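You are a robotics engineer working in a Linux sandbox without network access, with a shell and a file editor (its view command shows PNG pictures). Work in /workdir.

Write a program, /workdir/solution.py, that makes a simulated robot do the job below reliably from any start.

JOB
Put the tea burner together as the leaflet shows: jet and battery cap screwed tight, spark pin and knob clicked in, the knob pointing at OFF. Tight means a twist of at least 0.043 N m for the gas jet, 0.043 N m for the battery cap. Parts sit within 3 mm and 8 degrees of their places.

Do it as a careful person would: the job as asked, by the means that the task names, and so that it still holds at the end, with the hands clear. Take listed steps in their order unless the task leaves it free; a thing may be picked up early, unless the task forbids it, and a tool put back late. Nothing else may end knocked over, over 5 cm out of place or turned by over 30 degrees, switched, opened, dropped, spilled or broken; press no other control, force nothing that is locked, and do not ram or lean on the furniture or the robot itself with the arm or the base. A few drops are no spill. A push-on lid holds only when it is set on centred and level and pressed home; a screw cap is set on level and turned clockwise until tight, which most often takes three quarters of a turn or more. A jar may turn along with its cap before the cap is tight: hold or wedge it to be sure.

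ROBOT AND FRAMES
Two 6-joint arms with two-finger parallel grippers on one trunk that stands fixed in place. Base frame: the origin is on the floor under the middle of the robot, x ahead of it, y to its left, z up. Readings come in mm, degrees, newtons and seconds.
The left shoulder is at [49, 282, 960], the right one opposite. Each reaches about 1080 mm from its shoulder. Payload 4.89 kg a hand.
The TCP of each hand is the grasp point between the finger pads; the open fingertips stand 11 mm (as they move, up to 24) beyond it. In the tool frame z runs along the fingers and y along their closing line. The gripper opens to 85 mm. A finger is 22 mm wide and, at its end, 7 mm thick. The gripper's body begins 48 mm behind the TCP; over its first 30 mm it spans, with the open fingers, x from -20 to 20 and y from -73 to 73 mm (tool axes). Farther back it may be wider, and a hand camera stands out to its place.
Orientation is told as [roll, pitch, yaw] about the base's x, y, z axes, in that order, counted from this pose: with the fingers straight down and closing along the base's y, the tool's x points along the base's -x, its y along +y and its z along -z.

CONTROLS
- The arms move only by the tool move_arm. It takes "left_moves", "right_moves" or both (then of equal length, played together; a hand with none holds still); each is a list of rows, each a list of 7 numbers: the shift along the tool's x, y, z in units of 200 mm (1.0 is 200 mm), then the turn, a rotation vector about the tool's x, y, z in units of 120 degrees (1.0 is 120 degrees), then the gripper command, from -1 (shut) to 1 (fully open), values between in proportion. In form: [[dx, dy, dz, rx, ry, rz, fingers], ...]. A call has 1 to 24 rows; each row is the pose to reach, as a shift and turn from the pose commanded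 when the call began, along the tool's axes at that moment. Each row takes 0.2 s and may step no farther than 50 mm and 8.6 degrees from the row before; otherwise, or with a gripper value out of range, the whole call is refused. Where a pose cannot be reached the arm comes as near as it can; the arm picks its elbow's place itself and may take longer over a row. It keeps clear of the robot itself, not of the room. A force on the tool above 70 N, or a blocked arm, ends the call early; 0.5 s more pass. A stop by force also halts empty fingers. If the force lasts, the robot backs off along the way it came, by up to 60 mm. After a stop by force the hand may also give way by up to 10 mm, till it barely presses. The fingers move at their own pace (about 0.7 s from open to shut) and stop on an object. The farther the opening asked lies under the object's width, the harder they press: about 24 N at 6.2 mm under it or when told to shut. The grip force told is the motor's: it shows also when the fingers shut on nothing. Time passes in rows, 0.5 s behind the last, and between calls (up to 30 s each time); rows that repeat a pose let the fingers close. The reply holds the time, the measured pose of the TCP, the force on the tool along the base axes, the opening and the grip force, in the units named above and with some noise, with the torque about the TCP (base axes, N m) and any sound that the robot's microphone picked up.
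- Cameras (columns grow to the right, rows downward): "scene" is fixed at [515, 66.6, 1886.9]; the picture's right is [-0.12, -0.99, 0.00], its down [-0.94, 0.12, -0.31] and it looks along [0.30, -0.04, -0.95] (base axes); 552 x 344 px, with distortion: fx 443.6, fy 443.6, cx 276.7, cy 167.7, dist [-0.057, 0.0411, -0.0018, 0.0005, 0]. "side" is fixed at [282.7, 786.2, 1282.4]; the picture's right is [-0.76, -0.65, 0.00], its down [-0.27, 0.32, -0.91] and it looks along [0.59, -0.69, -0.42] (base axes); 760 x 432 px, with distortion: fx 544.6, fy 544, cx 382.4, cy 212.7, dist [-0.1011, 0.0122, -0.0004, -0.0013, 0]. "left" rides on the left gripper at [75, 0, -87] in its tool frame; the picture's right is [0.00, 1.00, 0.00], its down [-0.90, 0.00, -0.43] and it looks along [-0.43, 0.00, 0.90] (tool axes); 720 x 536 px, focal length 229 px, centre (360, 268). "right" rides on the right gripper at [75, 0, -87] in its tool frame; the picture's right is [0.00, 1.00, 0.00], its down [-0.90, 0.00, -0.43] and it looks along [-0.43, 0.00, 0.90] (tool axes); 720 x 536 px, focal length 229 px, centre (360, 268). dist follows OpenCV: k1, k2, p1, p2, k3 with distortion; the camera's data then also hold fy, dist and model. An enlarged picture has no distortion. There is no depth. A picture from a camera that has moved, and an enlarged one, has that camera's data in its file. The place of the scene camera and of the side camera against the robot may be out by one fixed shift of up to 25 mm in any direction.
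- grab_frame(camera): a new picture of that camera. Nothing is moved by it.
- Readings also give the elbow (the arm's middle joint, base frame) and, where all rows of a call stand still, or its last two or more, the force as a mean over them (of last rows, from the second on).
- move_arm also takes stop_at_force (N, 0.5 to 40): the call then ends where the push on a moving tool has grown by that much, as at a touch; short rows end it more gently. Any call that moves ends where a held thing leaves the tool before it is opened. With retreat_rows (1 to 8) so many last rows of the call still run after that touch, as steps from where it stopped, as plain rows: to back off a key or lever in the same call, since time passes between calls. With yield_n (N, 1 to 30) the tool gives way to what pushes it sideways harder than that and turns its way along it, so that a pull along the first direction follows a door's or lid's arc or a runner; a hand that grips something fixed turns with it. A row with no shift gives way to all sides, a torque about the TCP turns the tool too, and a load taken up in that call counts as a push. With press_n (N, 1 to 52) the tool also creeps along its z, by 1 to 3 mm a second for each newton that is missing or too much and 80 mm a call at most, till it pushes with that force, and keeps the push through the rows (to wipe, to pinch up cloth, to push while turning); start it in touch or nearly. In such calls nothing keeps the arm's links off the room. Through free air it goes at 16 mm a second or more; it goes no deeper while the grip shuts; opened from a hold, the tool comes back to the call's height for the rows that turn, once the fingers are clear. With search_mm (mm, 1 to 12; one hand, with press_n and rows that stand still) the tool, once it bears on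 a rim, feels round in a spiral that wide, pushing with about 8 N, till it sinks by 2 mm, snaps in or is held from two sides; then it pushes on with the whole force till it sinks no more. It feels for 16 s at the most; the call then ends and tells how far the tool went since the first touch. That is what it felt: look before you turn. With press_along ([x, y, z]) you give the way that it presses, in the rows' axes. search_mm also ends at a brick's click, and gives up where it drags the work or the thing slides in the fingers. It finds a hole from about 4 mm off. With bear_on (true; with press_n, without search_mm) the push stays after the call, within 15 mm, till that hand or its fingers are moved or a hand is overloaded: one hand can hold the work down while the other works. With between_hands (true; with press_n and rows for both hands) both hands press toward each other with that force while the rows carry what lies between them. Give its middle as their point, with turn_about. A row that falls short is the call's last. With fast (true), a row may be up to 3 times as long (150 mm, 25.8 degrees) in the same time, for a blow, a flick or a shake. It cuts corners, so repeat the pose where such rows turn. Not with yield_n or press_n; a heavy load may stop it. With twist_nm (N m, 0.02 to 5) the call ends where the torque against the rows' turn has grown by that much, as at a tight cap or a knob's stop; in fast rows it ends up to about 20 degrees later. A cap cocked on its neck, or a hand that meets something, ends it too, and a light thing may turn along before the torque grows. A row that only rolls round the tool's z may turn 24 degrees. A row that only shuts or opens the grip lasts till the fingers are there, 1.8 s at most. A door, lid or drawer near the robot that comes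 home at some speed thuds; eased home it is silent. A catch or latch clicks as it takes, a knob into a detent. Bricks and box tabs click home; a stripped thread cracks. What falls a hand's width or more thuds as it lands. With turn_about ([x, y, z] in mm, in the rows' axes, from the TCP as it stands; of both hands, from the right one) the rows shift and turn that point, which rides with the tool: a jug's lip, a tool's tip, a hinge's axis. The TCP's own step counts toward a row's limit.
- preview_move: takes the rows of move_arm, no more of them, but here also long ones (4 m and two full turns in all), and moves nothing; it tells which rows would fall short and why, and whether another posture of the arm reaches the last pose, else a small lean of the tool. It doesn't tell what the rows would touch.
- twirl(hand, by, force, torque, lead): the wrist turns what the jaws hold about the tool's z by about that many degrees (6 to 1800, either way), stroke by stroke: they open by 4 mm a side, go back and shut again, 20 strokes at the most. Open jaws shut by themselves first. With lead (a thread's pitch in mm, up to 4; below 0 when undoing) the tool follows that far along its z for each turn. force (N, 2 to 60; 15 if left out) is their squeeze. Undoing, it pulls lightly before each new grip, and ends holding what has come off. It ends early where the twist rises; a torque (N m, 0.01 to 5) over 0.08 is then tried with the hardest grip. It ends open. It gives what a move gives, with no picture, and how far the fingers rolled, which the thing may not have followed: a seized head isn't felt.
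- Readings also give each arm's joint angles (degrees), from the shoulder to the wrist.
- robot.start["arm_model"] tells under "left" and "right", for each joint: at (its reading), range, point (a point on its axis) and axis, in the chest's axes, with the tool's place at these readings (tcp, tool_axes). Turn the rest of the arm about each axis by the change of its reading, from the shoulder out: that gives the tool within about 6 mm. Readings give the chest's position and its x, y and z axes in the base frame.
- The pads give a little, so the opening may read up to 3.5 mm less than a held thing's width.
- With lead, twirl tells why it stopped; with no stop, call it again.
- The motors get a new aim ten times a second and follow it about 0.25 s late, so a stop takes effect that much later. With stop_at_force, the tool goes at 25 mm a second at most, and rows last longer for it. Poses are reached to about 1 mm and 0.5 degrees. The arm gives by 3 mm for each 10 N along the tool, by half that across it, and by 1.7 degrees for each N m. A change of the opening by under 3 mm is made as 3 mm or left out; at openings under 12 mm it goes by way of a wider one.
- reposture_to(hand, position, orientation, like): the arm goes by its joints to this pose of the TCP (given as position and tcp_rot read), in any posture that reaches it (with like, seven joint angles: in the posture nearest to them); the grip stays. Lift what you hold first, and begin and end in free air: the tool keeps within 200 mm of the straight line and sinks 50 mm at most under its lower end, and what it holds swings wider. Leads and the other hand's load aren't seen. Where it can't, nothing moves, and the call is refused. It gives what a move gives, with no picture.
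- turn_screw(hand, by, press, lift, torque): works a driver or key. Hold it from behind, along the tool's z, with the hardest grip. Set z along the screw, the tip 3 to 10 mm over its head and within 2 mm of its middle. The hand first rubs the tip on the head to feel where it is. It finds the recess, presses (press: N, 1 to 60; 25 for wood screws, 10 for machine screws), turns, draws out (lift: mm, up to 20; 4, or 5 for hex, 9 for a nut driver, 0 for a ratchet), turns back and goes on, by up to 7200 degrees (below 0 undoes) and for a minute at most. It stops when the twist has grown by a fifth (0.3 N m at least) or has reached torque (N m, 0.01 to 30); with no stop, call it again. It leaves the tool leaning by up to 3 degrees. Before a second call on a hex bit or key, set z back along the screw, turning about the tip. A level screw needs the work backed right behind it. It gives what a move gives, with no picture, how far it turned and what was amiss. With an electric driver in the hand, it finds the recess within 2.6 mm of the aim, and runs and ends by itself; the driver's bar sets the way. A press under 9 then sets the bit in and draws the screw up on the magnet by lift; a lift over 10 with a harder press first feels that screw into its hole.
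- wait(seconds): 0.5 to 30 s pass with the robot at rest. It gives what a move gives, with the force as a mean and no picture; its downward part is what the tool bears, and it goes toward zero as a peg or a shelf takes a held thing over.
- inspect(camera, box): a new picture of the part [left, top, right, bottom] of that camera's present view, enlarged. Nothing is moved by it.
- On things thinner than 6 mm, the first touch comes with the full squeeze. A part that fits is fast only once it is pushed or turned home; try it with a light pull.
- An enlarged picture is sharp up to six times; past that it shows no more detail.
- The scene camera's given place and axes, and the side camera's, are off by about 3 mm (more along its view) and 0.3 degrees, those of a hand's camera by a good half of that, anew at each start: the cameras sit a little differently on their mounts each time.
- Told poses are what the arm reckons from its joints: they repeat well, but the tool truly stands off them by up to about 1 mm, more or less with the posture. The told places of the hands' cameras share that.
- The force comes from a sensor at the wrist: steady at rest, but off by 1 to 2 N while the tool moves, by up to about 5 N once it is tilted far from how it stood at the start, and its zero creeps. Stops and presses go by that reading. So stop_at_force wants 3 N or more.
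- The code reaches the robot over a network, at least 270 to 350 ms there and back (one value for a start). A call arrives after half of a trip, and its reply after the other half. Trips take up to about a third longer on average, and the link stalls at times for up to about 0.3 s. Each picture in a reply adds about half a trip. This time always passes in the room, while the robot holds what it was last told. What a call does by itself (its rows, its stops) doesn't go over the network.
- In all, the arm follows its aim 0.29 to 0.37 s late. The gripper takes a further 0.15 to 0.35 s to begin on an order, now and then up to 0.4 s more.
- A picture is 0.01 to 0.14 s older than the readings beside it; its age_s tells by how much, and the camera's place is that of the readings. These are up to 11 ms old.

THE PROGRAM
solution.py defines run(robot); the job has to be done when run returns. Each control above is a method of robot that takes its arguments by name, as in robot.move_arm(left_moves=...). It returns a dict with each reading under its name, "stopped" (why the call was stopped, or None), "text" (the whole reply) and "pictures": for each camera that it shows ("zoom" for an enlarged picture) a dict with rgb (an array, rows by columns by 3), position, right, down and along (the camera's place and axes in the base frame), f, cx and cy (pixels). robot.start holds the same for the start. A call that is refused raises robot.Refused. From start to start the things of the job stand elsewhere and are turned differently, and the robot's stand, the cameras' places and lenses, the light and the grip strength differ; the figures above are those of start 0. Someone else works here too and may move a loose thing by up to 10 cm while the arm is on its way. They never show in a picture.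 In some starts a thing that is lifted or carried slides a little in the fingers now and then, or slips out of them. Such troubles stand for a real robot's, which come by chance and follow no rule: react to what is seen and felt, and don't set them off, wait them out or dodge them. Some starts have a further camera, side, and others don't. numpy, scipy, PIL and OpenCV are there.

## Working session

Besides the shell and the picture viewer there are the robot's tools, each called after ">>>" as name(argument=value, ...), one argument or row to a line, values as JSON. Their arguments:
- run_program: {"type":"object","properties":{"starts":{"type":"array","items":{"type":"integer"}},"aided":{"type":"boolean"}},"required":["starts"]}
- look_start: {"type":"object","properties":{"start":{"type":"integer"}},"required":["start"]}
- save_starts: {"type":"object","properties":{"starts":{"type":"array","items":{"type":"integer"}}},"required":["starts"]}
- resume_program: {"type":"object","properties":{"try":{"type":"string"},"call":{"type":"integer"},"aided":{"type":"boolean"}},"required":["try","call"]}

Start 0 reads:
time: 0.0
left_position: [501.1, 251.7, 1049.9]
left_tcp_rot: [0.0, 0.0, 0.0]
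left_wrist_force: [0.0, 0.0, 0.0]
left_torque: [0.0, 0.0, 0.0]
left_grip_width: 85.3
left_gripper_force: 0.1
left_joint angles: [4.4, -3.8, 0.0, 107.4, 103.6, 90.0, 4.4]
left_elbow: [30.9, 414.9, 1384.1]
right_position: [561.6, -202.3, 1026.2]
right_tcp_rot: [0.0, -0.1, 0.0]
right_wrist_force: [0.0, 0.0, 0.0]
right_torque: [0.0, 0.0, 0.0]
right_grip_width: 85.3
right_gripper_force: 0.1
right_joint angles: [9.3, 7.4, 0.0, 99.4, 106.9, 90.0, 9.3]
right_elbow: [113.1, -404.0, 1381.1]
chest position: [-0.1, 0.0, 959.9]
chest axes: [[1.0, 0.0, 0.0], [0.0, 1.0, 0.0], [0.0, 0.0, 1.0]]
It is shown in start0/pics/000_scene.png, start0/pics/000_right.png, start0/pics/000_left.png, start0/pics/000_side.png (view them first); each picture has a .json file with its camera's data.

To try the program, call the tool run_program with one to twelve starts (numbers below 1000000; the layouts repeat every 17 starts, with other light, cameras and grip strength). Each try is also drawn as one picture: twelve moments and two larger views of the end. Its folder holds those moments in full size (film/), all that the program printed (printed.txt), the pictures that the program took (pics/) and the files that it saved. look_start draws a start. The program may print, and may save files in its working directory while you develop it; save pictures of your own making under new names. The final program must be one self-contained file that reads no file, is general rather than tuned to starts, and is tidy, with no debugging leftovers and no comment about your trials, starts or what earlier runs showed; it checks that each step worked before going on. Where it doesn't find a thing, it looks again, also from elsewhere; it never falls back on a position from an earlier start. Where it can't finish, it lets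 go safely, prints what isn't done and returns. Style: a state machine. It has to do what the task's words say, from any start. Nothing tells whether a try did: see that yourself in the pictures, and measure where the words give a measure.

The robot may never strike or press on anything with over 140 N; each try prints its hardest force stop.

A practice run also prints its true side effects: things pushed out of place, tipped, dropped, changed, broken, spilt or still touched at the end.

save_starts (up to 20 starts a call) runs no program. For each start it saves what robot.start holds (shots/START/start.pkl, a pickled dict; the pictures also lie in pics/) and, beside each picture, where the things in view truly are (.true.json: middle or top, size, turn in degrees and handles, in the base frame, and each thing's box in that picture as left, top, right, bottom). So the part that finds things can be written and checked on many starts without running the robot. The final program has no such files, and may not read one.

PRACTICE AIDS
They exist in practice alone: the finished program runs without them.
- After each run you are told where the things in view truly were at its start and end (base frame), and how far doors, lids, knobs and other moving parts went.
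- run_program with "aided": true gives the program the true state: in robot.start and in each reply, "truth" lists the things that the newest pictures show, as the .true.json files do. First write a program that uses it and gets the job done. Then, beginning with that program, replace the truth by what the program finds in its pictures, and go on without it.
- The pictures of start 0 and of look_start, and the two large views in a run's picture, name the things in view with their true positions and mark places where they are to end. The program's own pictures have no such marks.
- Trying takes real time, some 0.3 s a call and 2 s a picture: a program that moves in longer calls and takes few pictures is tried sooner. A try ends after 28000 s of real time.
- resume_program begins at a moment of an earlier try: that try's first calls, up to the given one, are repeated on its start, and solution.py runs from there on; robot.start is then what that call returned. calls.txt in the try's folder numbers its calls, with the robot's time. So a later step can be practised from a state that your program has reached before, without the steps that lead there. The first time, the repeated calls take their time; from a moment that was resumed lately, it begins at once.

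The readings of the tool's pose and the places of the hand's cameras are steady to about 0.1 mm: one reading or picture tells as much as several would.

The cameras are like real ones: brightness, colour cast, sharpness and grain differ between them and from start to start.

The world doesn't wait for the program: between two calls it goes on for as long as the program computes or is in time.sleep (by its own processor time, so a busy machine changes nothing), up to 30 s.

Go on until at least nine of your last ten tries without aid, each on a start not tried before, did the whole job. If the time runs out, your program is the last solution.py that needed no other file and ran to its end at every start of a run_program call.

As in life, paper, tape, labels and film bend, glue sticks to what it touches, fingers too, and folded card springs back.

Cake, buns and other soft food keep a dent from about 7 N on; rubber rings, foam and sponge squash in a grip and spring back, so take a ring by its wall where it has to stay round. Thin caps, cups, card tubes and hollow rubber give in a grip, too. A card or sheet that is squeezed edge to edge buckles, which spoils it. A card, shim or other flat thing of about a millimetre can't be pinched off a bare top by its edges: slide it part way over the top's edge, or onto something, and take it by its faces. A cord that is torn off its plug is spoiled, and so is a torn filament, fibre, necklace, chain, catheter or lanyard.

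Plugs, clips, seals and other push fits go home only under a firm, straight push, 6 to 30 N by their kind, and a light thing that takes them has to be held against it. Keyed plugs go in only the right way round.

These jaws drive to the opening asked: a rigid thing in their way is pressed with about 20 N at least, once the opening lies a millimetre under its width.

```bash
cd /workdir; ls -laR . | head -50; for f in start0/pics/*.json; do echo $f; cat $f; echo; done; nproc; free -g; python3 -c "import cv2, scipy, numpy; print(cv2.__version__, scipy.__version__, numpy.__version__)"
```

```text
.:
total 16
drwxr-xr-x  4 agent agent 4096 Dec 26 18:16 .
drwxr-xr-x 22 root  root  4096 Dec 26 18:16 ..
drwxr-xr-x  2 agent agent 4096 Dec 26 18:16 pics
drwxr-xr-x  3 agent agent 4096 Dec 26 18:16 start0

./pics:
total 8
drwxr-xr-x 2 agent agent 4096 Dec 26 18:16 .
drwxr-xr-x 4 agent agent 4096 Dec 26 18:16 ..

./start0:
total 12
drwxr-xr-x 3 agent agent 4096 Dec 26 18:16 .
drwxr-xr-x 4 agent agent 4096 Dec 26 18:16 ..
drwxr-xr-x 2 agent agent 4096 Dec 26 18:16 pics

./start0/pics:
total 1888
drwxr-xr-x 2 agent agent   4096 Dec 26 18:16 .
drwxr-xr-x 3 agent agent   4096 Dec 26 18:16 ..
-rw-r--r-- 1 agent agent    191 Jan  1  1970 000_left.json
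-rw-r--r-- 1 agent agent 545081 Jan  1  1970 000_left.png
-rw-r--r-- 1 agent agent    192 Jan  1  1970 000_right.json
-rw-r--r-- 1 agent agent 573763 Jan  1  1970 000_right.png
-rw-r--r-- 1 agent agent    274 Jan  1  1970 000_scene.json
-rw-r--r-- 1 agent agent 268991 Jan  1  1970 000_scene.png
-rw-r--r-- 1 agent agent    277 Jan  1  1970 000_side.json
-rw-r--r-- 1 agent agent 508311 Jan  1  1970 000_side.png
start0/pics/000_left.json
{"position": [426.8, 251.5, 1136.7], "right": [0.0008, 1.0, 0.0004], "down": [0.9023, -0.0008, 0.4311], "along": [0.4311, -0.0, -0.9023], "f": 228.7, "cx": 360.0, "cy": 268.0, "age_s": 0.055}
start0/pics/000_right.json
{"position": [488.2, -202.9, 1113.7], "right": [0.0006, 1.0, 0.0], "down": [0.9018, -0.0005, 0.4322], "along": [0.4322, -0.0002, -0.9018], "f": 228.7, "cx": 360.0, "cy": 268.0, "age_s": 0.052}
start0/pics/000_scene.json
{"position": [515.0, 66.6, 1886.9], "right": [-0.1228, -0.9924, 0.0], "down": [-0.9446, 0.1169, -0.3066], "along": [0.3043, -0.0377, -0.9518], "f": 443.6, "cx": 276.7, "cy": 167.7, "fy": 443.6, "dist": [-0.057, 0.0411, -0.0018, 0.0005, 0], "model": "radial", "age_s": 0.089}
start0/pics/000_side.json
{"position": [282.7, 786.2, 1282.4], "right": [-0.7575, -0.6528, 0.0], "down": [-0.2748, 0.3188, -0.9071], "along": [0.5922, -0.6871, -0.4209], "f": 544.6, "cx": 382.4, "cy": 212.7, "fy": 544.0, "dist": [-0.1011, 0.0122, -0.0004, -0.0013, 0], "model": "radial", "age_s": 0.088}
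2
               total        used        free      shared  buff/cache   available
Mem:               3           0           3           0           0           3
Swap:              0           0           0
4.12.0 1.16.1 2.3.5
```

View /workdir/start0/pics/000_scene.png

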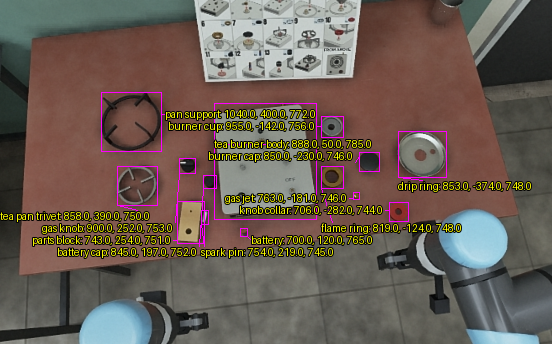

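View /workdir/start0/pics/000_side.png

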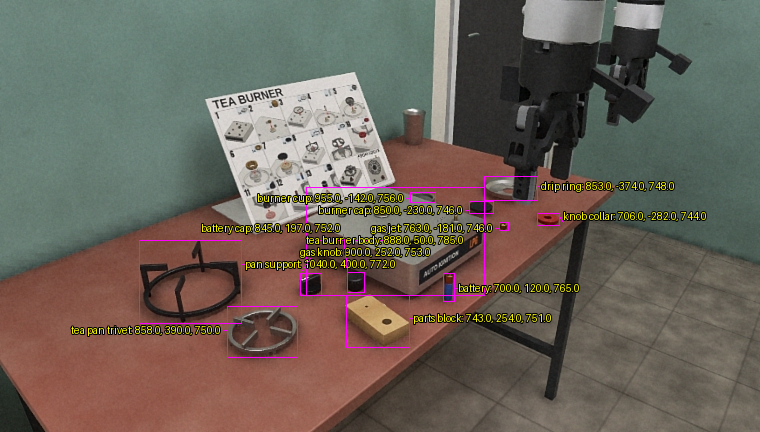

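View /workdir/start0/pics/000_left.png

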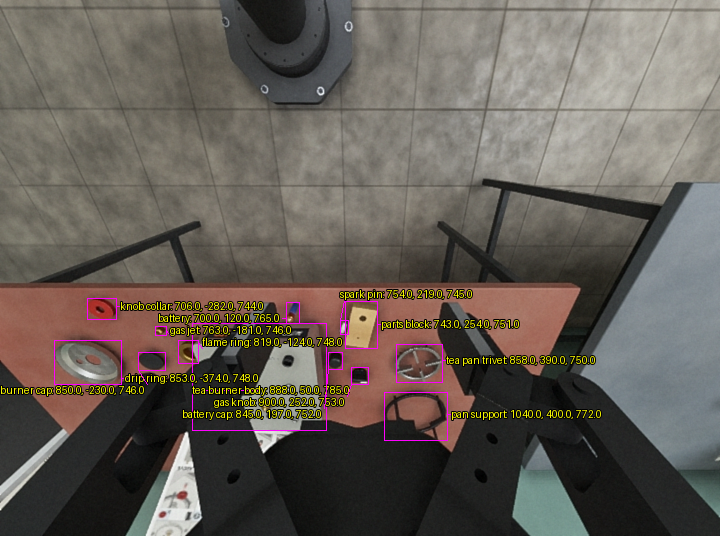

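View /workdir/start0/pics/000_right.png

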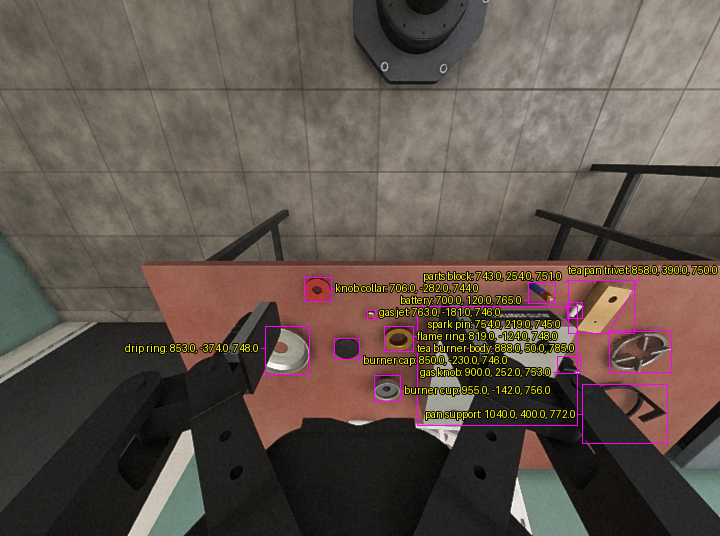

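>>> save_starts(
  starts=[0,1,2,3,4,5,6,7,8,9,10,11,12,13,14,15,16],
)

```text
shots/0: start.pkl, pics/000_scene.true.json, pics/000_right.true.json, pics/000_left.true.json, pics/000_side.true.json
shots/1: start.pkl, pics/000_scene.true.json, pics/000_right.true.json, pics/000_left.true.json, pics/000_side.true.json
shots/2: start.pkl, pics/000_scene.true.json, pics/000_right.true.json, pics/000_left.true.json, pics/000_side.true.json
shots/3: start.pkl, pics/000_scene.true.json, pics/000_right.true.json, pics/000_left.true.json, pics/000_side.true.json
shots/4: start.pkl, pics/000_scene.true.json, pics/000_right.true.json, pics/000_left.true.json, pics/000_side.true.json
shots/5: start.pkl, pics/000_scene.true.json, pics/000_right.true.json, pics/000_left.true.json, pics/000_side.true.json
shots/6: start.pkl, pics/000_scene.true.json, pics/000_right.true.json, pics/000_left.true.json, pics/000_side.true.json
shots/7: start.pkl, pics/000_scene.true.json, pics/000_right.true.json, pics/000_left.true.json, pics/000_side.true.json
shots/8: start.pkl, pics/000_scene.true.json, pics/000_right.true.json, pics/000_left.true.json, pics/000_side.true.json
shots/9: start.pkl, pics/000_scene.true.json, pics/000_right.true.json, pics/000_left.true.json, pics/000_side.true.json
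shots/10: start.pkl, pics/000_scene.true.json, pics/000_right.true.json, pics/000_left.true.json, pics/000_side.true.json
shots/11: start.pkl, pics/000_scene.true.json, pics/000_right.true.json, pics/000_left.true.json, pics/000_side.true.json
shots/12: start.pkl, pics/000_scene.true.json, pics/000_right.true.json, pics/000_left.true.json, pics/000_side.true.json
shots/13: start.pkl, pics/000_scene.true.json, pics/000_right.true.json, pics/000_left.true.json, pics/000_side.true.json
shots/14: start.pkl, pics/000_scene.true.json, pics/000_right.true.json, pics/000_left.true.json, pics/000_side.true.json
shots/15: start.pkl, pics/000_scene.true.json, pics/000_right.true.json, pics/000_left.true.json, pics/000_side.true.json
shots/16: start.pkl, pics/000_scene.true.json, pics/000_right.true.json, pics/000_left.true.json, pics/000_side.true.json
```

```bash
cd /workdir; ls shots shots/0 shots/0/*; cat shots/0/pics/*scene.true.json
```

```text
shots/0/start.pkl

shots:
0
1
10
11
12
13
14
15
16
2
3
4
5
6
7
8
9

shots/0:
pics
start.pkl

shots/0/pics:
000_left.json
000_left.png
000_left.true.json
000_right.json
000_right.png
000_right.true.json
000_scene.json
000_scene.png
000_scene.true.json
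000_side.json
000_side.png
000_side.true.json
{"time_s": 0.0, "things": [{"name": "tea burner body", "centre": [888.0, 50.0, 785.0], "size": [230.0, 295.0, 90.0], "yaw": -90.0, "tilt": 0, "foot_top_z": [740.0, 830.0], "box": [214, 103, 316, 219]}, {"name": "drip ring", "centre": [853.0, -374.0, 748.0], "size": [131.0, 131.0, 16.0], "yaw": -171.0, "tilt": 0, "foot_top_z": [740.0, 756.0], "box": [398, 131, 446, 177]}, {"name": "burner cup", "centre": [955.0, -142.0, 756.0], "size": [58.0, 58.0, 33.0], "yaw": 79.0, "tilt": 0, "foot_top_z": [740.0, 773.0], "box": [321, 116, 343, 137]}, {"name": "flame ring", "centre": [819.0, -124.0, 748.0], "size": [58.0, 58.0, 16.0], "yaw": 178.0, "tilt": 0, "foot_top_z": [740.0, 756.0], "box": [321, 166, 343, 188]}, {"name": "burner cap", "centre": [850.0, -230.0, 746.0], "size": [54.0, 54.0, 12.0], "yaw": -155.0, "tilt": 0, "foot_top_z": [740.0, 752.0], "box": [359, 152, 379, 171]}, {"name": "pan support", "centre": [1040.0, 400.0, 772.0], "size": [164.0, 164.0, 64.0], "yaw": 1.0, "tilt": 0, "foot_top_z": [740.0, 804.0], "box": [101, 92, 161, 151]}, {"name": "tea pan trivet", "centre": [858.0, 390.0, 750.0], "size": [105.0, 105.0, 21.0], "yaw": -70.0, "tilt": 0, "foot_top_z": [740.0, 761.0], "box": [117, 166, 157, 205]}, {"name": "knob collar", "centre": [706.0, -282.0, 744.0], "size": [48.0, 48.0, 8.0], "yaw": 166.0, "tilt": 0, "foot_top_z": [740.0, 748.0], "box": [389, 202, 408, 221]}, {"name": "battery", "centre": [700.0, 120.0, 765.0], "size": [14.0, 14.0, 50.0], "yaw": 123.0, "tilt": 0, "foot_top_z": [740.0, 790.0], "box": [240, 228, 247, 236]}, {"name": "gas jet", "centre": [763.0, -181.0, 746.0], "size": [14.0, 16.0, 12.0], "yaw": -120.0, "tilt": 0, "foot_top_z": [740.0, 751.0], "box": [353, 192, 359, 199]}, {"name": "spark pin",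 "centre": [754.0, 219.0, 745.0], "size": [10.0, 10.0, 39.0], "yaw": 161.0, "tilt": 90, "foot_top_z": [740.0, 750.0], "box": [201, 210, 208, 224]}, {"name": "gas knob", "centre": [900.0, 252.0, 753.0], "size": [38.0, 38.0, 26.0], "yaw": -8.0, "tilt": 0, "foot_top_z": [740.0, 766.0], "box": [179, 158, 195, 173]}, {"name": "battery cap", "centre": [845.0, 197.0, 752.0], "size": [30.0, 30.0, 24.0], "yaw": 84.0, "tilt": 0, "foot_top_z": [740.0, 764.0], "box": [203, 175, 216, 188]}, {"name": "parts block", "centre": [743.0, 254.0, 751.0], "size": [50.0, 100.0, 22.0], "yaw": -101.0, "tilt": 0, "foot_top_z": [740.0, 762.0], "box": [177, 201, 204, 243]}]}
```

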